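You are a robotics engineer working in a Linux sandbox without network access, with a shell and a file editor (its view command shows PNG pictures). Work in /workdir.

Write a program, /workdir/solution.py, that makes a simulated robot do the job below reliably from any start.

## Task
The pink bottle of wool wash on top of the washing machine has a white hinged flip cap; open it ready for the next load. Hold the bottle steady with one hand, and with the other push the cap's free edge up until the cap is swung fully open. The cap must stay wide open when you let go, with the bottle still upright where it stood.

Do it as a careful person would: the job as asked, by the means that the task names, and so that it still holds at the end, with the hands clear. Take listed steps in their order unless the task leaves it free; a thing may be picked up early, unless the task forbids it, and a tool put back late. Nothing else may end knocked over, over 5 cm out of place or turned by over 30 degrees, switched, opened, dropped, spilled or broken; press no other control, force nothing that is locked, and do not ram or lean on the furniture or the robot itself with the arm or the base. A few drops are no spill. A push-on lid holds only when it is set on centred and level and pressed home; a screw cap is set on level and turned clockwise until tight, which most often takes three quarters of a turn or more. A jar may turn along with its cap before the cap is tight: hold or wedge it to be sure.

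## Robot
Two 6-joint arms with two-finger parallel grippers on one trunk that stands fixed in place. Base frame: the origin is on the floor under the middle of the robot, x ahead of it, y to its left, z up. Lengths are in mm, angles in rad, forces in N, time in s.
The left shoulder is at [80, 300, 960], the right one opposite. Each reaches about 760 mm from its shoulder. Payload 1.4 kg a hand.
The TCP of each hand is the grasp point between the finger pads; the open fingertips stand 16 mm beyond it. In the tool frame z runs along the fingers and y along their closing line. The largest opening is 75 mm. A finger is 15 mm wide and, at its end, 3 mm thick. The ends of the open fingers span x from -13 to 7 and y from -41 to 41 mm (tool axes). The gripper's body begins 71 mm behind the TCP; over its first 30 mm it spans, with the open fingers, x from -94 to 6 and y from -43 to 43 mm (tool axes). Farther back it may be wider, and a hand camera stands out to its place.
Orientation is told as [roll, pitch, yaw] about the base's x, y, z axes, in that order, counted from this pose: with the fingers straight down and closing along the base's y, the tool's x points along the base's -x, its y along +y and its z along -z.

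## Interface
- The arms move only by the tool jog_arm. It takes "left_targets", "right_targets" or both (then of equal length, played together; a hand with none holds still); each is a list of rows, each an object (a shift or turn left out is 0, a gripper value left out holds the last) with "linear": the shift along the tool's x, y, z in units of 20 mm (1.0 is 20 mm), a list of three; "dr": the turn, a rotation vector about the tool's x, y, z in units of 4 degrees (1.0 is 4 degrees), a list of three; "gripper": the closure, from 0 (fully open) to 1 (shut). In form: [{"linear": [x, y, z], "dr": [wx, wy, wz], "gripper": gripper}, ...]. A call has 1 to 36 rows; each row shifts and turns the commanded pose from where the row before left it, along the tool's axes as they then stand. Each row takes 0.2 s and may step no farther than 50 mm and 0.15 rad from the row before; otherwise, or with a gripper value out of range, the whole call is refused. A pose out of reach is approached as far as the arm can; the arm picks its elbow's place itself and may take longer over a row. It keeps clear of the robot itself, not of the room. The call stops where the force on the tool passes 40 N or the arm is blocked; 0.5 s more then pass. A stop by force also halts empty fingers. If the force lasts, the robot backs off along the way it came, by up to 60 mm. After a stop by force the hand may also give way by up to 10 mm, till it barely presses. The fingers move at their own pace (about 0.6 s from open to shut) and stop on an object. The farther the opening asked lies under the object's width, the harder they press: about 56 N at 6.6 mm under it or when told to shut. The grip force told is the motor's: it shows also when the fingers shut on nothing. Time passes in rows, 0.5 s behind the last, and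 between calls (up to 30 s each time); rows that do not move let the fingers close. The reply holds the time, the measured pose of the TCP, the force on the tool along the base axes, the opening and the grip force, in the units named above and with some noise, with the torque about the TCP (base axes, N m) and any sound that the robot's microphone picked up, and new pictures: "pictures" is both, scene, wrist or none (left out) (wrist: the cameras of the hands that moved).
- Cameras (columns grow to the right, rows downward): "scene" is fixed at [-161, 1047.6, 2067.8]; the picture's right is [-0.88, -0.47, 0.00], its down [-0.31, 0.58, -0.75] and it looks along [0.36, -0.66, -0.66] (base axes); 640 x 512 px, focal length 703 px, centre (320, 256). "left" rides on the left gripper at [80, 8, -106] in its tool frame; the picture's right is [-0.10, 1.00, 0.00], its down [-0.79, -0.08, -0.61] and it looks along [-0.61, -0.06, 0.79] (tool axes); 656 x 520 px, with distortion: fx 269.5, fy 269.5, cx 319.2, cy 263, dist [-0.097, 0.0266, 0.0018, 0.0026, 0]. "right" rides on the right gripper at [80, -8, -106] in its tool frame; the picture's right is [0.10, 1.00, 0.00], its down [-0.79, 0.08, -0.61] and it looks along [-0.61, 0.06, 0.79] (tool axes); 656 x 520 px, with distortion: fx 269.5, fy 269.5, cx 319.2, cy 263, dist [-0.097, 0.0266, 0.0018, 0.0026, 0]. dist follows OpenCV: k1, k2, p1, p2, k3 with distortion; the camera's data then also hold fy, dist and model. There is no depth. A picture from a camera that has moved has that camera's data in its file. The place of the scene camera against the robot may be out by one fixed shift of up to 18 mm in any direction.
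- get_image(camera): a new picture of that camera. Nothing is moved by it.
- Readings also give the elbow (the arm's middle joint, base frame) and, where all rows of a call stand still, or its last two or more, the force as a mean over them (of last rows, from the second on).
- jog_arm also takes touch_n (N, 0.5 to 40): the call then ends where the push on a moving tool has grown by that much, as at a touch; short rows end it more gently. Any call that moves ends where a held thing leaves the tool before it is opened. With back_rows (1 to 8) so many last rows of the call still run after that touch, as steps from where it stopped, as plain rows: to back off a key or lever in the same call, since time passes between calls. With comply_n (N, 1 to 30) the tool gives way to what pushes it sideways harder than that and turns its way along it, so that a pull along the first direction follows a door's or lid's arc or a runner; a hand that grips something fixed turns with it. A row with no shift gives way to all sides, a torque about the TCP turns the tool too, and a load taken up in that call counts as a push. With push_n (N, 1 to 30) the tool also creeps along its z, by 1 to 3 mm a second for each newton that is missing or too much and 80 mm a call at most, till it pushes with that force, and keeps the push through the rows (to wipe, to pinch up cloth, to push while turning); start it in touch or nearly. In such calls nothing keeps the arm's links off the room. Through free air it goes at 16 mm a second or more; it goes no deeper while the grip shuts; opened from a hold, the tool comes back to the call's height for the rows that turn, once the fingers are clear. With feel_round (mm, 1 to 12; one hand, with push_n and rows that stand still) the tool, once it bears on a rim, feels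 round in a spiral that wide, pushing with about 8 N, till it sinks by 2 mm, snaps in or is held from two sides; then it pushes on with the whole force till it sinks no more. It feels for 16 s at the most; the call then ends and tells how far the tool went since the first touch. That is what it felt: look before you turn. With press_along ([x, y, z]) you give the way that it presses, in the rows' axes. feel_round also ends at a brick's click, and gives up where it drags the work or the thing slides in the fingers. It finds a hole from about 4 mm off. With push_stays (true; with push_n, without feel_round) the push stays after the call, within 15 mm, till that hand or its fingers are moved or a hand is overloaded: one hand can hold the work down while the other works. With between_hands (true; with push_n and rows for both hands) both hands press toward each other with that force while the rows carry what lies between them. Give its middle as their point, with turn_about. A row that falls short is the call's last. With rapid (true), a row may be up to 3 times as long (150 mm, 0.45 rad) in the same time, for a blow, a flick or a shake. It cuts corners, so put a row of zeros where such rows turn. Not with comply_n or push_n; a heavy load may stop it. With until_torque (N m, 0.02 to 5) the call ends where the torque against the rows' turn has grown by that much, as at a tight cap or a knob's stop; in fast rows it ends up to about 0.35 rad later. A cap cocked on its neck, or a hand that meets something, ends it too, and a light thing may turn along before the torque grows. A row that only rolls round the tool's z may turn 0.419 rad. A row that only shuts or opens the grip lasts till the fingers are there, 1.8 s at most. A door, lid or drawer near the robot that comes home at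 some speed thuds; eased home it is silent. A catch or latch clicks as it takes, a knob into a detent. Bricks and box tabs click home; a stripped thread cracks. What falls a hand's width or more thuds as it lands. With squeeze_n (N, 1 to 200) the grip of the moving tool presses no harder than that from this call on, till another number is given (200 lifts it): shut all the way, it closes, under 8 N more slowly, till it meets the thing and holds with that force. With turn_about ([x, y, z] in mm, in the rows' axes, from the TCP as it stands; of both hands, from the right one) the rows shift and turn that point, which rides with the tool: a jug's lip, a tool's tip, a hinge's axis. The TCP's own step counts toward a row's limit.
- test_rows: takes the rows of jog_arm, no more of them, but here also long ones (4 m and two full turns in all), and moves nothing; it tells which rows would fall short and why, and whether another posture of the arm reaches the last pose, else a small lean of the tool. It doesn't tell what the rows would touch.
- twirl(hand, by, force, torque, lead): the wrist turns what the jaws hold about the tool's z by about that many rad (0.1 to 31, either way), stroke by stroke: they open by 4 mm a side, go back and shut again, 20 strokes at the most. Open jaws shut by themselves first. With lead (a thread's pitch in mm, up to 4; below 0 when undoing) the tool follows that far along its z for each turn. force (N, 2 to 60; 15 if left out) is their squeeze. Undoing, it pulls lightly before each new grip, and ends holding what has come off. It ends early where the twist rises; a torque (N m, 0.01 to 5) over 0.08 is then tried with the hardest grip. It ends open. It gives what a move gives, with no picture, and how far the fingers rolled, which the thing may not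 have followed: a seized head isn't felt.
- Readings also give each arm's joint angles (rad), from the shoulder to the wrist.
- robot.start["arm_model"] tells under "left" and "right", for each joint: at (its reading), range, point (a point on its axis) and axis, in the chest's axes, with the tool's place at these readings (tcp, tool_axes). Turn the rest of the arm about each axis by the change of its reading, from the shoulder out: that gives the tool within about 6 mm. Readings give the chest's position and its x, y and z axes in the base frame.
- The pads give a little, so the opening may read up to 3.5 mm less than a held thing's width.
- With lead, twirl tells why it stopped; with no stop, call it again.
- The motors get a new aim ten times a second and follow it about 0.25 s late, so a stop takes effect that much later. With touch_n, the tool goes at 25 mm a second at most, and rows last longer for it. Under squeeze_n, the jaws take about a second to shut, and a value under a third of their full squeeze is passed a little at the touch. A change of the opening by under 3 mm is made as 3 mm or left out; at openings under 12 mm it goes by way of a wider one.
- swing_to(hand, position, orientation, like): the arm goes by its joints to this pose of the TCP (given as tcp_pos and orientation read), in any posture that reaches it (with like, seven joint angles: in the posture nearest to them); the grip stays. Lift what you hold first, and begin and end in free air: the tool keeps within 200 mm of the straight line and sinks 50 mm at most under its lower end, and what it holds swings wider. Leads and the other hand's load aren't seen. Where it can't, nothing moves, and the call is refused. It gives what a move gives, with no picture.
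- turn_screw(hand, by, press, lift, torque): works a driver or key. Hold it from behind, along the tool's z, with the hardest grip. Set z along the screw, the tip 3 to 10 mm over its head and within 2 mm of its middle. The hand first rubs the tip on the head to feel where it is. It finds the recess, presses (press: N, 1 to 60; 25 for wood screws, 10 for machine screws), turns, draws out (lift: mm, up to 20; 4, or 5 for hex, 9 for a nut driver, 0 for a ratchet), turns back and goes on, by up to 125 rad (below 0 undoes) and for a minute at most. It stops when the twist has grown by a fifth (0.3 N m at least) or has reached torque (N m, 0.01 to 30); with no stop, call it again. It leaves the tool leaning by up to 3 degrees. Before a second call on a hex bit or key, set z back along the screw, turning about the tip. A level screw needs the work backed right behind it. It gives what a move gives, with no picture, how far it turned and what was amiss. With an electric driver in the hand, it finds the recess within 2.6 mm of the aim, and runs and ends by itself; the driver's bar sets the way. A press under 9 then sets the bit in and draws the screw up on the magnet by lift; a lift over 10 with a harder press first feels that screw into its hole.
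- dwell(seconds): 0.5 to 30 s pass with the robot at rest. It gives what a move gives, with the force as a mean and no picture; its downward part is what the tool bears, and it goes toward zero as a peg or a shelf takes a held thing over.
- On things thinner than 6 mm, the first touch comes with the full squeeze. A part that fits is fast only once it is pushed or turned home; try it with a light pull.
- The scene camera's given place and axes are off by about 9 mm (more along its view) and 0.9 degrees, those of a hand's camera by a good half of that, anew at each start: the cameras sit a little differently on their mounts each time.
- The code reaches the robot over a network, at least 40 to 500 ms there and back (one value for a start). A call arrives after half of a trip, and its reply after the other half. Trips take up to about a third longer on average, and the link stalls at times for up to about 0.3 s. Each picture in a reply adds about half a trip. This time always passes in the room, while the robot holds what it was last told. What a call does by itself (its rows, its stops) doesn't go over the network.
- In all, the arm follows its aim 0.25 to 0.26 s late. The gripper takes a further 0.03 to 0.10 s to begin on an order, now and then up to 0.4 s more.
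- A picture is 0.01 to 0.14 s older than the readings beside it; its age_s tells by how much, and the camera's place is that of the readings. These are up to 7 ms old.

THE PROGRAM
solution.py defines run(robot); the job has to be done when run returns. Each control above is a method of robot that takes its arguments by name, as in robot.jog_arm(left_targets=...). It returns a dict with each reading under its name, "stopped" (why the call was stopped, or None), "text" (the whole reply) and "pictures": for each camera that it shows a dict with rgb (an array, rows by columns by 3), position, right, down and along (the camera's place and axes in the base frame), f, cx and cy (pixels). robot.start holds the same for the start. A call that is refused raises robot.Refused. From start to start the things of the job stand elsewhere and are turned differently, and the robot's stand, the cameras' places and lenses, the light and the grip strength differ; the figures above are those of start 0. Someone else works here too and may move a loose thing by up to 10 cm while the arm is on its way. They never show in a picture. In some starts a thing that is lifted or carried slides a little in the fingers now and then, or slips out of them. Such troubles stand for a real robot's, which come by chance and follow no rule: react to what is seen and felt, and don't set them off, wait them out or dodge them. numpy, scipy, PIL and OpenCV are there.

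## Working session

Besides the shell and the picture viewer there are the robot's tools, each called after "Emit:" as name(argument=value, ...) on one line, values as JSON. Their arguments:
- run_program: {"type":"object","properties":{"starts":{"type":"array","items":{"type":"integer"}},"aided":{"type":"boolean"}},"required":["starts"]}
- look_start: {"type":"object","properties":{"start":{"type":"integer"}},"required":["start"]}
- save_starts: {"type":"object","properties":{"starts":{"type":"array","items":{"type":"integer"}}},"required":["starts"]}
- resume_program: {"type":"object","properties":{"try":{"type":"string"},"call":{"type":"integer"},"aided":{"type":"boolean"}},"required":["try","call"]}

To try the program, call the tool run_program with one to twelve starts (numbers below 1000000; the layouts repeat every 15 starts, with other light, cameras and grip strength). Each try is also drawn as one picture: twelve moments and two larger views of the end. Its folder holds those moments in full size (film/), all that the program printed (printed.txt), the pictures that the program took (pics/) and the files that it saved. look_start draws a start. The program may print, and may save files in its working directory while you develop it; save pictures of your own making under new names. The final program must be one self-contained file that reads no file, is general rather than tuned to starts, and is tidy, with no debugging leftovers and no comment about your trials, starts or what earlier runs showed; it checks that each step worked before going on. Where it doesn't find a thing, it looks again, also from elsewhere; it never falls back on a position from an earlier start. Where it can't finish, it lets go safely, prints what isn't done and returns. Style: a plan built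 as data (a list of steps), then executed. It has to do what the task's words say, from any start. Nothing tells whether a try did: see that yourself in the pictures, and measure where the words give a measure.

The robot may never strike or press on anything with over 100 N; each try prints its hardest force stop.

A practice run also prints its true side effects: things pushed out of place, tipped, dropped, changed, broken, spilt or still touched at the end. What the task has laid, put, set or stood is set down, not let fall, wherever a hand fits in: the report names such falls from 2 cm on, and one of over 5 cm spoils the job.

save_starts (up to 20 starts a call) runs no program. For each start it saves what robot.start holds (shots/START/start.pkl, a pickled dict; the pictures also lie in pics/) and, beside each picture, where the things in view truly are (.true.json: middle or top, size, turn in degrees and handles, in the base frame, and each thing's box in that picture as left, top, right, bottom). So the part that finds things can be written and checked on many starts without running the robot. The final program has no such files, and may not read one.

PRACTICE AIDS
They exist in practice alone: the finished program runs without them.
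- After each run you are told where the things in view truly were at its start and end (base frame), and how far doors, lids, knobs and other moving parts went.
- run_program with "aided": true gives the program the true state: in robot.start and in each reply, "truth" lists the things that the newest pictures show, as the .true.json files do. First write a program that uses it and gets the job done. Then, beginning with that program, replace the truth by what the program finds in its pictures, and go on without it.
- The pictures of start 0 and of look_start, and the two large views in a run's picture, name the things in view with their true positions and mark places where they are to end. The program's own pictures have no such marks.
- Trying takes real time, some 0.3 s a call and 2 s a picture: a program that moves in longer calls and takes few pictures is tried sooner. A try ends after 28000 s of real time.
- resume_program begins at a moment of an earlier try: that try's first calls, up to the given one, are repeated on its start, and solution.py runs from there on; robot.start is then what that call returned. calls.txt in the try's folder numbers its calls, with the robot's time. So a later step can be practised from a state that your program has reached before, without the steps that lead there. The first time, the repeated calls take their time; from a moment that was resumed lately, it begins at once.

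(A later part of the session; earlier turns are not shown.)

```bash
cd /workdir; cat dev/plan2.py dev/t_plan1.py dev/vis0.py
```

```text
from scipy.spatial.distance import cdist
HINGE = np.array([-16., 0, 155])
def hold_pose(az, back=0., pitch=7., z=108., roll=0):
    R = attitude(az + 180, pitch, roll)
    return np.array([0, 0, z]) + level(np.radians(az)) * (back + 10) + UP * back * 0.2, R
def swell(b, B):
    b = b.copy(); b[:, 3] += np.minimum(0.08 * np.linalg.norm(b[:, :3] - B[0] - UP * 150, axis=1), 12); return b
def gap(a, b): return (cdist(a[:, :3], b[:, :3]) - a[:, 3:] - b[:, 3]).min()
SEEDS = [np.array([0.4, 0.2, 0, 2.2, -0.3, 1.57, 0]), np.array([0, 0.6, 0, 1.3, 1.1, 0.6, 1.5]), np.array([0, 0.6, 0, 1.3, 1.1, 2.5, -1.5]), np.array([0, 0.6, 0, 1.3, 1.1, 0.6, -1.5]), np.array([0, 0.6, 0, 1.3, 1.1, 2.5, 1.5])]
def solve(ch, B, poses, seeds=SEEDS[:1]):
    for q in seeds:
        qs = []
        for pose in poses:
            q = ch.ik(*place(B, pose), q)
            if q is None: break
            qs.append(q)
        else: return qs
def choose(chains, xy, tab, corner=(385, 260), top=1, ROLL=40):
    B = (np.r_[xy, TOP], rv(UP * np.radians(tab)))
    H = []; O = []
    for side, ch in chains.items():
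        for az in range(0, 360, 10):
            if np.cos(np.radians(az + tab)) > 0.5: continue
            qs = solve(ch, B, [hold_pose(az), hold_pose(az, 60)])
            if qs is None: continue
            b = swell(balls(ch, qs[0], 54 + 8 * np.cos(np.radians(2 * az))), B); ln = min(lane(balls(ch, q, 75), *corner) for q in qs); m = margin(ch, qs)
            off = abs((az % 180) - 90)
            c = min(off, 45) / 90 + max(0, 12 - m) ** 2 / 25 + max(0, 25 - ln) / 10
            H.append((c, side, az, b, round(ln), round(m)))
        for a0 in (90, 270):
            for phi in range(-50, 51, 10):
                for pitch in (5, 20, 35, 50, 65, 80):
                    az = a0 + phi
                    if np.cos(np.radians(az + tab)) > 0.5: continue
                    poses = [pinch_pose(az, pitch, 0, 30)] + [pinch_pose(az, pitch, r) for r in (0, ROLL / 2, ROLL)]
                    qs = solve(ch, B, poses)
                    if qs is None: continue
                    b = np.vstack([balls(ch, q, o) for q, o in zip(qs, (46, 46, 32, 40))]); ln = lane(b, *corner); m = margin(ch, qs)
                    c = (phi / 30) ** 2 + max(0, 12 - m) ** 2 / 25 + max(0, 25 - ln) / 10
                    O.append((c, side, (az, pitch), swell(b, B), round(ln), round(m)))
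    out = []
    for c, h, o in sorted(((h[0] + o[0], h, o) for h in H for o in O if h[1] != o[1]), key=lambda t: t[0]):
        if len(out) >= top and c > sorted(out)[top - 1][0]: break
        g = gap(h[3], o[3])
        out.append((round(float(c + max(0, 10 - g) ** 2 / 25), 2), 'H', h[1], h[2], 'lane', h[4], 'm', h[5], 'O', o[2], 'lane', o[4], 'm', o[5], 'gap', round(g)))
    return sorted(out)[:top]
for f in ('lib0','plan0','plan1','plan2'): exec(open(f'dev/{f}.py').read())
import sys
LAY=[((605,-130),154),((450,-133),67),((454,-35),118),((595,47),-67),((536,-68),72),((500,-103),54),((479,18),102),((491,-84),90),((433,116),-10),((585,-73),154),((614,119),-113),((464,81),-80),((516,133),-162),((591,-23),118),((470,22),112)]
COR=[(385 if i in(0,7,13) else 485 if i==5 else 435, 260 if i in (2,3,9) else 360 if i in (8,10,11,12) else 310) for i in range(15)]
st=pickle.load(open('shots/0/start.pkl','rb'))
chains={s:Chain(st['arm_model'][s],np.array(st['chest position'])) for s in ('left','right')}
def f(i): return choose(chains,*LAY[i],COR[i],1,int(sys.argv[1]))
if __name__=='__main__':
    from multiprocessing import Pool
    for i,r in enumerate(Pool().map(f,range(15))):
        print(i,LAY[i],*(r[0] if r else []))
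from scipy.optimize import least_squares
TOP=850.
SH = dict(z=[0, 3, 10, 30, 60, 90, 110, 126, 140], sx=[.86, .93, .96, .99, 1, 1, .97, .94, .62], sy=[.86, .93, .96, .99, 1, 1, .97, .94, .62], rc=15., zc=140., zt=159.5, rl=15., la=0.95, l0=22., l1=106., lo=0.3, tab=[20.5, 5., 157., 159.5], ex=2.0)
PINK, LABEL, CAP = 1, 2, 3
AROUND = np.linspace(0, 2 * np.pi, 72, endpoint=False)
def ring(a, b, z, t=AROUND, ex=2.0):
    k = (np.abs(np.cos(t)) ** ex + np.abs(np.sin(t)) ** ex) ** (-1 / ex)
    return np.column_stack(np.broadcast_arrays(a * np.cos(t) * k, b * np.sin(t) * k, z))
class View:
    def __init__(s, pic):
        s.rgb = pic['rgb'].astype(np.float32); s.c = np.array(pic['position'], float)
        s.R = Rot.from_matrix(np.array([pic['right'], pic['down'], pic['along']])).as_matrix()
        s.K = np.array([[pic['f'], 0, pic['cx']], [0, pic.get('fy', pic['f']), pic['cy']], [0, 0, 1]])
        s.d = np.array(pic.get('dist', np.zeros(5)), float)
        s.soft = cv2.GaussianBlur(s.rgb, (0, 0), 0.8)
        l = np.log(s.soft + 8); p = l[..., 0] + l[..., 2] - 2 * l[..., 1]; w = l[..., 0] - l[..., 2]
        s.lum = s.soft.mean(2); bright = s.lum > np.percentile(s.lum, 60)
        s.white = np.median(s.lum[bright])
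        s.warm = w - np.percentile(w[bright], 30)
        s.pink = (np.clip((p - np.median(p[bright])) / 0.28, 0, 1) * (s.warm > -0.15) * (s.warm < 0.4) * (s.lum > 0.25 * s.white)).astype(np.float32)
        s.dark = ((s.lum < 0.42 * s.white) & (s.warm < 0.15) & (s.pink < 0.5)).astype(np.float32)
    def flat(s, X):
        c = (X - s.c) @ s.R.T
        return c[:, :2] / np.maximum(c[:, 2:], 1)
    def project(s, X):
        x, y = s.flat(X).T; k1, k2, p1, p2, k3 = s.d; r = x * x + y * y; k = 1 + r * (k1 + r * (k2 + r * k3))
        return np.c_[x * k + 2 * p1 * x * y + p2 * (r + 2 * x * x), y * k + p1 * (r + 2 * y * y) + 2 * p2 * x * y] * np.diag(s.K)[:2] + s.K[:2, 2]
    def ray(s, uv):
        return np.r_[cv2.undistortPoints(np.array([[uv]], float), s.K, s.d).ravel(), 1] @ s.R
def world(B, X): return X @ B[1].T + B[0]
def outline(v, B, X):
    return X[cv2.convexHull(v.flat(world(B, X)).astype(np.float32) * 1000, returnPoints=False).ravel()]
def parts(v, B, S):
    eye = B[1].T @ (v.c - B[0])
    body = np.vstack([ring(23 * a, 31 * b, z, ex=S['ex']) for z, a, b in zip(S['z'], S['sx'], S['sy'])])
    out = [(PINK, 'body', outline(v, B, body))]
    t = np.linspace(-S['la'], S['la'], 41)
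    t = t[eye[0] * np.cos(t) / 23 + eye[1] * np.sin(t) / 31 > 0.97]
    if len(t) > 1:
        z = np.linspace(S['l0'], S['l1'], 8)[1:-1]
        tt = np.r_[t, z * 0 + t[-1], t[::-1], z * 0 + t[0]]; zz = np.r_[t * 0 + S['l0'], z, t * 0 + S['l1'], z[::-1]]
        out.append((LABEL, 'label', ring(23 * np.interp(zz, S['z'], S['sx']) + S['lo'], 31 * np.interp(zz, S['z'], S['sy']) + S['lo'], zz, tt, S['ex'])))
    T = S['tab']
    cap = [(CAP, 'cap', outline(v, B, np.vstack([ring(S['rc'], S['rc'], S['zc']), ring(S['rl'], S['rl'], S['zt'])]))),
           (CAP, 'tab', outline(v, B, np.array([[x, y, z] for x in (13, T[0]) for y in (-T[1], T[1]) for z in T[2:]], float)))]
    return out + cap if eye[2] > S['zc'] else cap + out
def paint(v, B, P):
    m = np.zeros(v.lum.shape, np.uint8)
    for c, _, X in P:
        cv2.fillPoly(m, [np.round(v.project(world(B, X)).clip(-3000, 3000) * 8).astype(np.int32)], c, shift=3)
    return m
def peek(im, uv, how=cv2.INTER_LINEAR):
    uv = uv.astype(np.float32)
    return cv2.remap(im, uv[..., 0], uv[..., 1], how, borderMode=cv2.BORDER_REPLICATE)
def samples(v, B, S):
    P = parts(v, B, S); m = paint(v, B, P); out = []; under = [0]
    for c, name, X in P:
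        X = np.vstack([X, X[:1]]); uv = v.project(world(B, X))
        d = np.diff(uv, axis=0); L = np.hypot(*d.T) + 1e-9; s = np.r_[0, np.cumsum(L)]
        t = np.arange(0.5, s[-1], 2.0 if c == CAP else 3.0); i = np.searchsorted(s, t) - 1
        Y = X[i] + (X[i + 1] - X[i]) * ((t - s[i]) / L[i])[:, None]
        n = (d[:, ::-1] * [1, -1] / L[:, None])[i] * np.sign(cv2.contourArea(uv.astype(np.float32), True))
        p = v.project(world(B, Y))
        a, b = peek(m, p[:, None] + n[:, None] * np.array([-1.8, 2.2])[:, None], cv2.INTER_NEAREST).T
        k = (a == c) & (b != c) & np.isin(b, under) & (p > 3).all(1) & (p < np.array(m.shape[::-1]) - 4).all(1)
        out.append((Y[k], p[k], n[k], ((a == PINK) * 1 - (b == PINK))[k], np.array([name] * k.sum(), 'U8')))
        under.append(c)
    return [np.concatenate(o) for o in zip(*out)]
def edges(v, p, n, step, w):
    t = np.arange(-w - 2, w + 2.01, 0.5); uv = p[:, None] + n[:, None] * t[:, None]
    I, P, D = peek(v.soft, uv), peek(v.pink, uv), peek(v.dark, uv)
    g = np.linalg.norm(I[:, 6:-2] - I[:, 2:-6], axis=2)
    drop = P[:, :-8] - P[:, 8:]
    gate = np.where(step[:, None] != 0, np.clip((drop * step[:, None] - 0.25) / 0.3, 0, 1), np.maximum(P[:, :-8], P[:, 8:]) < 0.5) * (np.maximum(D[:, :-8], D[:, 8:]) < 0.5)
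    sc = g * gate * np.exp(-0.5 * (t[4:-4] / w) ** 2)
    peak = np.zeros_like(g, bool); peak[:, 1:-1] = (g[:, 1:-1] >= g[:, :-2]) & (g[:, 1:-1] > g[:, 2:])
    j = (sc * peak).argmax(1).clip(1, g.shape[1] - 2); r = np.arange(len(p))
    a, b, c = g[r, j - 1], g[r, j], g[r, j + 1]
    return t[4:-4][j] + 0.25 * (a - c) / np.minimum(a - 2 * b + c, -1e-6), (sc * peak)[r, j] > np.where(step != 0, 6, 14)
def moved(B, x):
    R = rv(x[3:]) @ B[1]; m = np.array([0, 0, 100.])
    return B[0] + x[:3] + B[1] @ m - R @ m, R
def refine(v, B0, S, ws=(14, 10, 6, 4, 3, 2.5), sig=(30, 30, 20, .08, .08, .1)):
    x = np.zeros(6)
    for w in ws:
        X, p, n, st, nm = samples(v, moved(B0, x), S)
        d, ok = edges(v, p, n, st, w)
        if w > 5: ok &= st != 0
        X, q, n, nm = X[ok], (p + n * d[:, None])[ok], n[ok], nm[ok]
        f = lambda x: np.r_[((v.project(world(moved(B0, x), X)) - q) * n).sum(1), x / sig]
        r = least_squares(f, x, loss='cauchy', f_scale=w / 4, x_scale=sig, max_nfev=15); x = r.x
    return moved(B0, x), x, q, nm, r.fun[:-6]
def blob(v, B):
    m = cv2.morphologyEx((v.pink > 0.55).astype(np.uint8), cv2.MORPH_OPEN, np.ones((3, 3)))
    n, l, st, ce = cv2.connectedComponentsWithStats(m)
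    c = v.project(world(B, np.array([[0, 0, 70.]])))[0]; s = v.K[0, 0] / np.linalg.norm(B[0] + [0, 0, 70] - v.c)
    k = [i for i in range(1, n) if st[i, 4] > 60 * s * s and np.linalg.norm(ce[i] - c) < 110 * s]
    return np.isin(l, k)
def coarse(v, B, S):
    m = blob(v, B); M = cv2.moments(cv2.convexHull(np.argwhere(m)[:, ::-1].astype(np.float32)))
    for _ in range(3):
        N = cv2.moments(cv2.convexHull(np.argwhere(paint(v, B, parts(v, B, S)) == PINK)[:, ::-1].astype(np.float32)))
        z = (B[0] + [0, 0, 70] - v.c) @ v.R[2]
        B = (B[0] + z * (v.ray([M['m10'] / M['m00'], M['m01'] / M['m00']]) - v.ray([N['m10'] / N['m00'], N['m01'] / N['m00']])), B[1])
    return B
def draw(v, B, S, q=None, size=400, capzoom=False):
    P = parts(v, B, S); uv = [v.project(world(B, X)) for _, _, X in P]
    a = np.vstack([u for u, p in zip(uv, P) if not capzoom or p[0] == CAP]); c = (a.min(0) + a.max(0)) / 2; k = size / (np.ptp(a, axis=0).max() * (1.6 if capzoom else 1.1))
    im = cv2.warpAffine(v.rgb[..., ::-1], np.array([[k, 0, size / 2 - k * c[0]], [0, k, size / 2 - k * c[1]]]), (size, size), flags=cv2.INTER_CUBIC).clip(0, 255).astype(np.uint8).copy()
    for u in uv: cv2.polylines(im, [np.round(((u - c) * k + size / 2) * 8).astype(np.int32)], True, (0, 255, 0), 1, cv2.LINE_AA, 3)
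    if q is not None:
        for p in (q - c) * k + size / 2: cv2.circle(im, tuple(np.round(p).astype(int)), 1, (255, 0, 0), -1)
    return im
def sheet(ims, n=4):
    ims = list(ims)
    while len(ims) % n: ims.append(ims[0] * 0)
    cv2.imwrite('dev/v.png', np.vstack([np.hstack(ims[i:i + n]) for i in range(0, len(ims), n)]))
```

```bash
cd /workdir; cat dev/hand0.py dev/hand1.py dev/e12.py; cat dev/mkstate.py dev/showlog.py dev/zoom.py
```

```text
SH = dict(z=[-0.6, 30, 60, 90, 124.3, 139], sx=[.875, .96, .992, .97, .96, .672], sy=[.875, .96, .992, .97, .96, .672], rc=16., zc=139., zt=159.6, rl=16., la=1.04, l0=23.7, l1=104.2, lo=0.85, tab=[20.5, 6., 157.3, 159.5], ex=2.0)
CORNER = np.array([6., 0, 16.])
def tip(bright, uv, out):
    grid = np.stack(np.meshgrid(np.arange(-26, 27.), np.arange(-26, 27.)), -1).reshape(-1, 1, 2) + np.round(uv)
    dy = np.arange(4, 22, 2.)
    mean = lambda x, y: peek(bright, grid + np.c_[x * out, y]).mean(1)
    inside = np.maximum(mean(0.3 * dy - 1, dy), mean(np.zeros(2), np.array([3., 4])))
    sides = [mean(5.5 + 0.8 * dy, dy), mean(-6.5 - 0.25 * dy, dy), mean(np.array([-2., 0, 2]), np.full(3, -3.))]
    score = np.min(sides, 0) - inside
    p = grid[(score + 0.3 * (np.mean(sides, 0) - inside)).argmax(), 0]
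    def edge(p, d, lo, hi):
        t = np.arange(lo, hi, 0.1); f = lambda t: ndimage.map_coordinates(bright, (p + t[:, None] * d).T[::-1], order=3)
        return t[(f(t + 0.7) - f(t - 0.7)).argmax()]
    for _ in range(2):
        p = p - [0, edge(p, np.array([0, -1]), -3, 3)]
        p = p + [(edge(p + [0, 2.5], np.array([1, 0]), 0, 7) - edge(p + [0, 2.5], np.array([-1, 0]), 0, 7)) / 2, 0]
    return p, score.max()
from scipy import ndimage
CALLS = []
def save():
    pickle.dump(CALLS, open('calls.pkl', 'wb')); pickle.dump(LOG, open('log.pkl', 'wb'))
class Hand:
    r = None
    def __init__(s, robot, side):
        s.robot = robot; s.side = side; Hand.r = robot.start; s.shift = np.zeros(3); s.views = []
        if 'arm_model' in robot.start: s.ch = Chain(robot.start['arm_model'][side], np.array(robot.start['chest position']))
    def get(s, k): return np.array(Hand.r[f'{s.side}_{k}'])
    def pose(s): return s.get('tcp_pos'), Rot.from_euler('xyz', s.get('orientation')).as_matrix() @ DOWN
    def rows(s, poses, step=30., turn=0.12):
        rows = []; p, R = s.pose()
        for p1, R1 in poses:
            w = lg(R.T @ R1); n = int(max(1, np.ceil(np.linalg.norm(p1 - p) / step), np.ceil(np.linalg.norm(w) / turn)))
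            d = (p1 - p) / n
            for i in range(n):
                rows.append({'linear': (R.T @ d / 20).tolist(), 'dr': (np.degrees(w / n) / 4).tolist()})
                R = R @ rv(w / n)
            p = p1
        return rows
    def send(s, rows, tag='', **k):
        for i in range(0, len(rows), 36):
            Hand.r = s.robot.jog_arm(**{s.side + '_targets': rows[i:i + 36]}, **k)
            CALLS.append((s.side, tag, rows[i:i + 36], k, Hand.r))
            if Hand.r['stopped']: print('STOP', s.side, tag, Hand.r['stopped'])
    def go(s, pose, step=30., **k): s.send(s.rows([pose], step), **k)
    def err(s, pose):
        p, R = s.pose(); return pose[0] - p, np.degrees(lg(pose[1] @ R.T))
    def settle(s, pose, step=30., tol=0.8, n=6):
        for i in range(n):
            s.go(pose, step); e, w = s.err(pose)
            if np.linalg.norm(e) < tol and np.linalg.norm(w) < 1.5: break
        print(' settle', s.side, i + 1, e.round(1), w.round(1))
    def travel(s, pose):
        q0 = s.get('joint angles'); q1 = s.ch.ik(*pose, np.array([0.4, 0.2, 0, 2.2, -0.3, 1.57, 0]))
        s.send(s.rows([s.ch.fk(q)[:2] for q in np.linspace(q0, q1, int(np.abs(q1 - q0).max() / 0.07) + 2)[1:]], 45, 0.14))
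    def view(s, tag=''):
        r = s.robot.get_image(camera=s.side); r['reading'] = Hand.r; r['shift'] = s.shift; LOG.append((tag, s.side, r))
        v = View(r['pictures'][s.side]); v.c = v.c + s.pose()[1] @ s.shift; v.r = r
        if s.get('opening') > 74: s.views.append(v)
        return v
    def calibrate(s):
        v = s.view('cal'); p, R = s.pose(); br = np.max([w.lum / w.white for w in s.views], 0)
        uv = [tip(br, u, o)[0] for u, o in zip(v.project((CORNER + [[0, -39, 0], [0, 39, 0]]) @ R.T + p), (-1, 1))]
        r = np.array([v.ray(u) for u in uv]) @ R; t = np.linalg.lstsq(np.c_[-r[0], r[1]], [0, 80.2, 0], rcond=None)
        s.shift = s.shift + CORNER - (R.T @ (v.c - p) + t[0] @ r / 2); print('shift', s.side, s.shift.round(1), np.sqrt(t[1]).round(1))
    def sight(s, B, tag='', far=False):
        v = s.view(tag)
        N, x, q, nm, res = refine(v, coarse(v, B, SH) if far else B, SH)
        v.r['B'] = N; p, R = s.pose()
        print(f"{Hand.r['clock']:.1f}", s.side, tag, 'tip', (N[1].T @ (p + R @ CORNER - N[0])).round(1), 'dB', x[:3].round(1), np.degrees(x[3:]).round(1), len(q), np.median(abs(res)).round(2), state(v.r))
        return N
def state(r):
    try:
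        b = truth(r, 'wool wash bottle'); return b['centre'], b['yaw'], b['tilt'], 'CAP', truth(r, 'wool wash flip cap')['now']
    except Exception: return '?'
KJ = np.array([80, 80, 1e9, 80, 20, 10, 10.])
class Hand1(Hand):
    def __init__(s, robot, side):
        Hand.__init__(s, robot, side); s.aim = s.pose()
    def send(s, rows, tag='', **k):
        p, R = s.aim
        for row in rows:
            p = p + R @ np.array(row.get('linear', [0, 0, 0])) * 20; R = R @ rv(np.radians(np.array(row.get('dr', [0, 0, 0])) * 4))
        s.aim = p, R
        Hand.send(s, rows, tag, **k)
    def rows(s, poses, step=30., turn=0.12):
        rows = []; p, R = s.aim
        for p1, R1 in poses:
            w = lg(R.T @ R1); n = int(max(1, np.ceil(np.linalg.norm(p1 - p) / step), np.ceil(np.linalg.norm(w) / turn)))
            d = (p1 - p) / n
            for i in range(n):
                rows.append({'linear': (R.T @ d / 20).tolist(), 'dr': (np.degrees(w / n) / 4).tolist()})
                R = R @ rv(w / n)
            p = p1
        return rows
    def nudge(s, target, at=np.zeros(3), step=30., **k):
        p, R = s.pose(); s.go((s.aim[0] + target - p - R @ at, s.aim[1]), step, **k)
    def settle(s, pose, step=30., tol=0.8, n=6, at=np.zeros(3)):
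        s.go((pose[0] + s.aim[0] - s.pose()[0], pose[1]), step); t = pose[0] + pose[1] @ at
        for i in range(n):
            p, R = s.pose(); e = t - p - R @ at
            if np.linalg.norm(e) < tol: break
            s.nudge(t, at)
        print(' settle', s.side, i + 1, e.round(1), s.err(pose)[1].round(1))
    def bear(s, F, at, ref=None, free=np.zeros((3, 3)), gain=0.7, still=3, tag='bear'):
        q = s.get('joint angles'); p, R, P, A = s.ch.fk(q); t = p + R @ at
        Jv = np.cross(A, t - P); dq = Jv @ F / 1000 / KJ
        if ref is not None:
            pm, Rm = s.pose()
            dq = dq + gain * np.linalg.pinv(np.c_[Jv, A].T) @ np.r_[free @ (ref[0] + ref[1] @ at - pm - Rm @ at), lg(ref[1] @ Rm.T)]
        qc = s.ch.ik(*s.aim, q); a = s.ch.fk(qc); b = s.ch.fk(qc + dq)
        s.send(s.rows([(s.aim[0] + b[0] - a[0], b[1] @ a[1].T @ s.aim[1])]) + [{}] * still, tag=tag)
    def spring(s, at):
        q = s.get('joint angles'); p, R, P, A = s.ch.fk(q); t = p + R @ at
        tau = KJ * (s.ch.ik(*s.aim, q) - q); w = 1 / np.array([.8, 1.4, 1, .9, .2, .1, .1])
        return np.linalg.lstsq(np.cross(A, t - P) / 1000 * w[:, None], tau * w, rcond=None)[0]
def run(robot):
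    try: job(robot)
    finally: save()
def job(robot):
    np.set_printoptions(suppress=True)
    L, R = Hand1(robot, 'left'), Hand1(robot, 'right')
    t = truth(robot.start, 'wool wash bottle'); B = (np.r_[t['centre'][:2], TOP], rv(UP * np.radians(t['yaw'] - 90)))
    H, O, az, oaz, pitch = L, R, 305, 100, 15
    hp = lambda back: hold_pose(az, back)
    for h, g in ((L, 1), (R, -1)):
        h.go((np.array([290, g * 250, 1000.]), DOWN))
        h.travel((np.array([330, g * 170, 1060.]), attitude(-g * 20, 75)))
        h.calibrate()
    O.travel(place(B, pinch_pose(oaz, pitch, 0, 90))); BO = O.sight(B, 'pre', True)
    p, Rr = place(B, hp(70)); H.travel((p + UP * 25, Rr))
    BH = H.sight(B, 'pre', True)
    H.settle(place(BH, hp(50)), tol=1.5); BH = H.sight(BH, 'pre2')
    H.settle(place(BH, hp(0)), 12, tol=1.5)
    H.send([{'gripper': 1.0}, {}, {}], squeeze_n=40)
    print('grip', H.get('opening'), H.get('gripper_force'), H.get('ft_force')); href = H.pose()
    for f in (3, 3): H.bear(-UP * f, np.zeros(3), href, np.diag([1., 1, 0]), 0.5)
    BO = O.sight(BO, 'held')
    O.send([{'gripper': 0.36}])
    O.settle(place(BO, pinch_pose(oaz, pitch, 0, 25)), 12, tol=1.5); BO = O.sight(BO, 'near')
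    O.settle(place(BO, pinch_pose(oaz, pitch, 0, 0)), 8); O.sight(BO, 'at')
    O.send([{'gripper': 1.0}, {}, {}], squeeze_n=40); ref = O.pose(); href = H.pose()
    def show(tag):
        st = state(O.view(tag).r)
        print(len(LOG) - 1, tag, (O.err(ref)[1] @ BO[1])[1].round(1), (O.err(O.aim)[1] @ BO[1]).round(1), (O.err(O.aim)[0] @ BO[1]).round(0), (O.get('wrist_torque') @ BO[1])[1].round(2), O.get('opening'), 'H', (-H.err(href)[0] @ BO[1]).round(0), *st[2:], [l for l in Hand.r['text'].split('\n') if 'sound' in l or 'click' in l] or '')
    show('pinch')
    c = world(BO, HINGE); Q = rv(-BO[1][:, 1] * np.radians(3))
    for i in range(20):
        if i == 10: Q = Q @ Q @ Q
        O.go((c + Q @ (O.aim[0] - c), Q @ O.aim[1])); show('roll')
    O.send([{'gripper': 0.3}, {}, {}]); show('free')
# prints literals with the hands' state after call N of a run
import sys,re
exec(open('dev/lib0.py').read())
run,N=sys.argv[1],int(sys.argv[2]); st=pickle.load(open(f"shots/{int(run.split('start')[1])}/start.pkl",'rb'))
C=pickle.load(open(run+'/calls.pkl','rb')); G=pickle.load(open(run+'/log.pkl','rb'))
lines=[l.split() for l in open(run+'/calls.txt') if l[0].isdigit() and int(l.split()[0])<=N]
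nj=sum(l[3]=='jog_arm' for l in lines); ni=sum(l[3]=='get_image' for l in lines)
S={'model':st['arm_model'],'chest':st['chest position'],'r':{k:v for k,v in C[nj-1][4].items() if k not in('pictures','truth','text')}}
for side in ('left','right'):
    p,R=np.array(st[side+'_tcp_pos']),Rot.from_euler('xyz',st[side+'_orientation']).as_matrix()@DOWN
    for s,tag,rows,k,r in C[:nj]:
        if s!=side: continue
        for row in rows:
            p=p+R@np.array(row.get('linear',[0,0,0]))*20; R=R@rv(np.radians(np.array(row.get('dr',[0,0,0]))*4))
    g=[r for t,s,r in G[:ni] if s==side]; B=[r['B'] for r in g if 'B' in r]
    S[side]=dict(aim=(p.tolist(),R.tolist()),shift=g[-1]['shift'].tolist(),B=[b.tolist() for b in B[-1]] if B else None)
print('STATE =',repr(S))
print('''def restore(robot):
    out = []
    for side in ('left', 'right'):
        h = Hand1.__new__(Hand1); h.robot = robot; h.side = side; h.views = []; d = STATE[side]
        h.shift = np.array(d['shift']); h.aim = tuple(map(np.array, d['aim'])); h.ch = Chain(STATE['model'][side], np.array(STATE['chest']))
        h.B = tuple(map(np.array, d['B'])) if d['B'] else None; out.append(h)
    Hand.r = STATE['r']
    return out
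''')
import pickle,sys,numpy as np,cv2
log=pickle.load(open(sys.argv[1]+'/log.pkl','rb'))
idx=[int(a) for a in sys.argv[2:]] or range(len(log))
ims=[]
for i in idx:
    tag,cam,r=log[i][:3]
    im=np.zeros((520,656,3),np.uint8); a=r['pictures'][cam]['rgb'][:,:,::-1]; im[:a.shape[0],:a.shape[1]]=a
    cv2.putText(im,f'{i} {cam} {tag}',(5,20),0,0.6,(0,255,255),2); ims.append(im)
n=3 if len(ims)>4 else 2
while len(ims)%n: ims.append(ims[0]*0)
cv2.imwrite('dev/v.png',np.vstack([np.hstack(ims[i:i+n]) for i in range(0,len(ims),n)]))
import pickle,sys,numpy as np,cv2
log=pickle.load(open(sys.argv[1]+'/log.pkl','rb'))
ims=[]
for a in sys.argv[2:]:
    i,x,y,h=map(int,a.split(','))
    tag,cam,r=log[i][:3]
    a=cv2.copyMakeBorder(r['pictures'][cam]['rgb'][:,:,::-1].copy(),200,200,200,200,0)
    c=cv2.resize(a[200+y-h:200+y+h,200+x-h:200+x+h],(400,400),interpolation=cv2.INTER_CUBIC)
    c=(255*(c/255.)**0.75).astype(np.uint8)
    cv2.putText(c,f'{i} {cam} {tag}',(5,20),0,0.6,(0,255,255),1); ims.append(c)
n=3
while len(ims)%n: ims.append(ims[0]*0)
cv2.imwrite('dev/v.png',np.vstack([np.hstack(ims[i:i+n]) for i in range(0,len(ims),n)]))
```

```bash
cd /workdir; cat runs/017_start9/printed.txt; ls runs/017_start9 runs/017_start9/film; cat runs/017_start9/calls.txt | head -60; python dev/showlog.py runs/017_start9 0 2 3 5 7 12 18 22 29
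```

```text
shift left [ 4.9 -4.3 -1.6] [0.1]
shift right [8.1 0.6 4.8] [1.]
12.3 right pre tip [-15.   73.1 174.8] dB [ 0.8 -1.2  1.9] [ 2.8  0.9 -1.8] 211 0.28 ([585.0, -73.0, 927.0], -116.0, 0, 'CAP', -0.0)
17.4 left pre tip [ 42.8 -49.6 139.8] dB [ 1.2  0.8 -0.6] [0.2 2.4 2.5] 259 0.21 ([585.0, -73.0, 927.0], -116.0, 0, 'CAP', -0.0)
 settle left 2 [-0.5 -0.2  0.7] [-0.1  0.2  0.3]
19.8 left pre2 tip [ 25.2 -39.6 104.9] dB [-1.  -3.5  1.2] [ 0.1  0.1 -0.3] 291 0.22 ([585.0, -73.0, 927.0], -116.0, 0, 'CAP', -0.0)
 settle left 1 [-0.9  0.2 -0.6] [0.3 0.8 0.1]
grip 48.8 34.8 [-2.3  0.5  0.9]
27.0 right held tip [-14.1  88.7 167.8] dB [ 5.8  6.6 -1.4] [-5.4  1.9 -0.1] 165 0.29 ([589.0, -73.0, 927.0], -115.0, 0, 'CAP', -0.0)
 settle right 2 [ 0.7 -0.5 -0.8] [ 0.   0.1 -0. ]
31.3 right near tip [ -1.9   5.7 160.5] dB [-4.  -4.6  0.2] [ 6.7 -1.6  0.7] 157 0.26 ([589.0, -73.0, 927.0], -115.0, 0, 'CAP', -0.0)
 settle right 6 [-0.5  0.1 -2.3] [ 0.3 -0.7  0.2]
38.4 right at tip [ -0.7  -5.2 153. ] dB [-1.2 -0.5 -0.5] [-1.7  0.2  0.3] 202 0.29 ([589.0, -73.0, 927.0], -115.0, 0, 'CAP', -0.0)
8 pinch 0.0 [-0.5  0.7  0.1] [ 1. -1.  6.] 0.05 31.2 H [0. 0. 0.] 0 CAP 0.0 
9 roll 0.4 [-0.5 -1.9  0.3] [ 3. -2.  7.] 0.4 31.2 H [0. 0. 0.] 0 CAP 0.1 
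10 roll 1.8 [-0.4 -3.5 -0.1] [ 3. -1.  7.] 0.57 31.2 H [ 0. -0.  0.] 1 CAP 0.2 
11 roll 4.8 [-0.3 -3.5 -0.5] [ 2. -0.  7.] 0.62 31.2 H [ 0. -1.  0.] 2 CAP 0.5 
12 roll 10.3 [-0.7 -1.   0.5] [ 1. -1.  7.] 0.22 31.4 H [ 1. -0.  0.] 1 CAP 6.8 
13 roll 13.9 [-1.  -0.5  0.7] [ 0. -1.  7.] 0.21 31.4 H [1. 0. 0.] 1 CAP 10.6 
14 roll 16.9 [-1.2 -0.4  0.7] [-0. -1.  6.] 0.15 31.5 H [1. 0. 0.] 1 CAP 13.8 
15 roll 20.7 [-1.1  0.4  0.9] [-1. -1.  6.] 0.01 31.5 H [1. 0. 0.] 1 CAP 19.1 
16 roll 23.7 [-1.   0.3  0.9] [-1. -1.  5.] -0.01 30.6 H [1. 0. 0.] 1 CAP 24.6 
17 roll 26.9 [-1.2  0.6  0.9] [-1. -2.  4.] 0.01 30.6 H [1. 0. 0.] 1 CAP 28.0 
18 roll 30.3 [-1.4  1.   0.9] [-1. -2.  4.] -0.03 30.6 H [ 0. -0.  0.] 1 CAP 31.4 
19 roll 40.1 [-1.4  1.7  0.9] [-2. -1.  5.] -0.01 30.6 H [-0. -1.  0.] 0 CAP 41.4 
20 roll 49.5 [-1.4  2.1  0.8] [-1. -0.  5.] -0.09 30.6 H [-1. -2.  0.] 0 CAP 51.0 
21 roll 58.5 [-1.4  2.1  0.5] [-0.  0.  6.] 0.02 30.6 H [-2. -2.  0.] 0 CAP 60.2 
22 roll 67.4 [-1.3  2.1  0. ] [-1.  0.  6.] 0.03 30.6 H [-2. -2.  0.] 0 CAP 69.2 
23 roll 75.7 [-1.6  1.4 -0.5] [-1.  0.  6.] -0.04 30.6 H [-2. -2.  0.] 1 CAP 77.5 
24 roll 82.3 [-1.9 -1.  -0.6] [-3.  0.  5.] 0.01 30.6 H [-2. -2.  0.] 1 CAP 84.2 
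25 roll 82.4 [-1.8 -9.9 -0.7] [-6.  0.  3.] -0.08 30.6 H [-2. -2.  0.] 1 CAP 84.2 
26 roll 85.2 [ -2.2 -16.1   0.2] [-8.  1.  0.] 0.05 30.6 H [-2. -3.  0.] 0 CAP 87.0 
27 roll 88.3 [ -3.4 -21.9   1.4] [-10.   3.  -2.] 0.07 30.6 H [-2. -3.  0.] 0 CAP 90.0 
28 roll 89.4 [ -3.8 -29.8   1.6] [-11.   3.  -5.] 0.09 30.6 H [-2. -3.  0.] 0 CAP 91.1 
29 free 91.7 [ -5.2 -27.5   2.1] [-9.  4. -1.] 0.09 52.4 H [-2. -3.  0.] 0 CAP 91.1 
runs/017_start9:
calls.pkl
calls.txt
film
film.png
log.pkl
pics
printed.txt
solution.py

runs/017_start9/film:
00_0s.png
01_6s.png
02_12s.png
03_24s.png
04_30s.png
05_36s.png
06_41s.png
07_46s.png
08_51s.png
09_62s.png
10_68s.png
11_70s.png
1 1.7 s jog_arm
2 3.4 s jog_arm
3 3.5 s get_image
4 5.8 s jog_arm
5 7.5 s jog_arm
6 7.7 s get_image
7 12.3 s jog_arm
8 12.4 s get_image
9 17.4 s jog_arm
10 17.5 s get_image
11 18.9 s jog_arm
12 19.8 s jog_arm
13 20.0 s get_image
14 21.9 s jog_arm
15 24.0 s jog_arm
16 25.5 s jog_arm
17 27.0 s jog_arm
18 27.2 s get_image
19 28.5 s jog_arm
20 30.4 s jog_arm
21 31.3 s jog_arm
22 31.5 s get_image
23 33.0 s jog_arm
24 33.9 s jog_arm
25 34.8 s jog_arm
26 35.7 s jog_arm
27 36.6 s jog_arm
28 37.5 s jog_arm
29 38.4 s jog_arm
30 38.9 s get_image
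31 41.0 s jog_arm
32 41.1 s get_image
33 42.2 s jog_arm
34 42.4 s get_image
35 43.4 s jog_arm
36 43.6 s get_image
37 44.7 s jog_arm
38 45.0 s get_image
39 46.1 s jog_arm
40 46.3 s get_image
41 47.3 s jog_arm
42 47.5 s get_image
43 48.5 s jog_arm
44 48.7 s get_image
45 49.8 s jog_arm
46 50.0 s get_image
47 51.0 s jog_arm
48 51.2 s get_image
49 52.3 s jog_arm
50 52.4 s get_image
51 53.5 s jog_arm
52 53.7 s get_image
53 54.9 s jog_arm
54 55.1 s get_image
55 56.4 s jog_arm
56 56.5 s get_image
57 57.8 s jog_arm
58 58.0 s get_image
59 59.3 s jog_arm
60 59.5 s get_image
```

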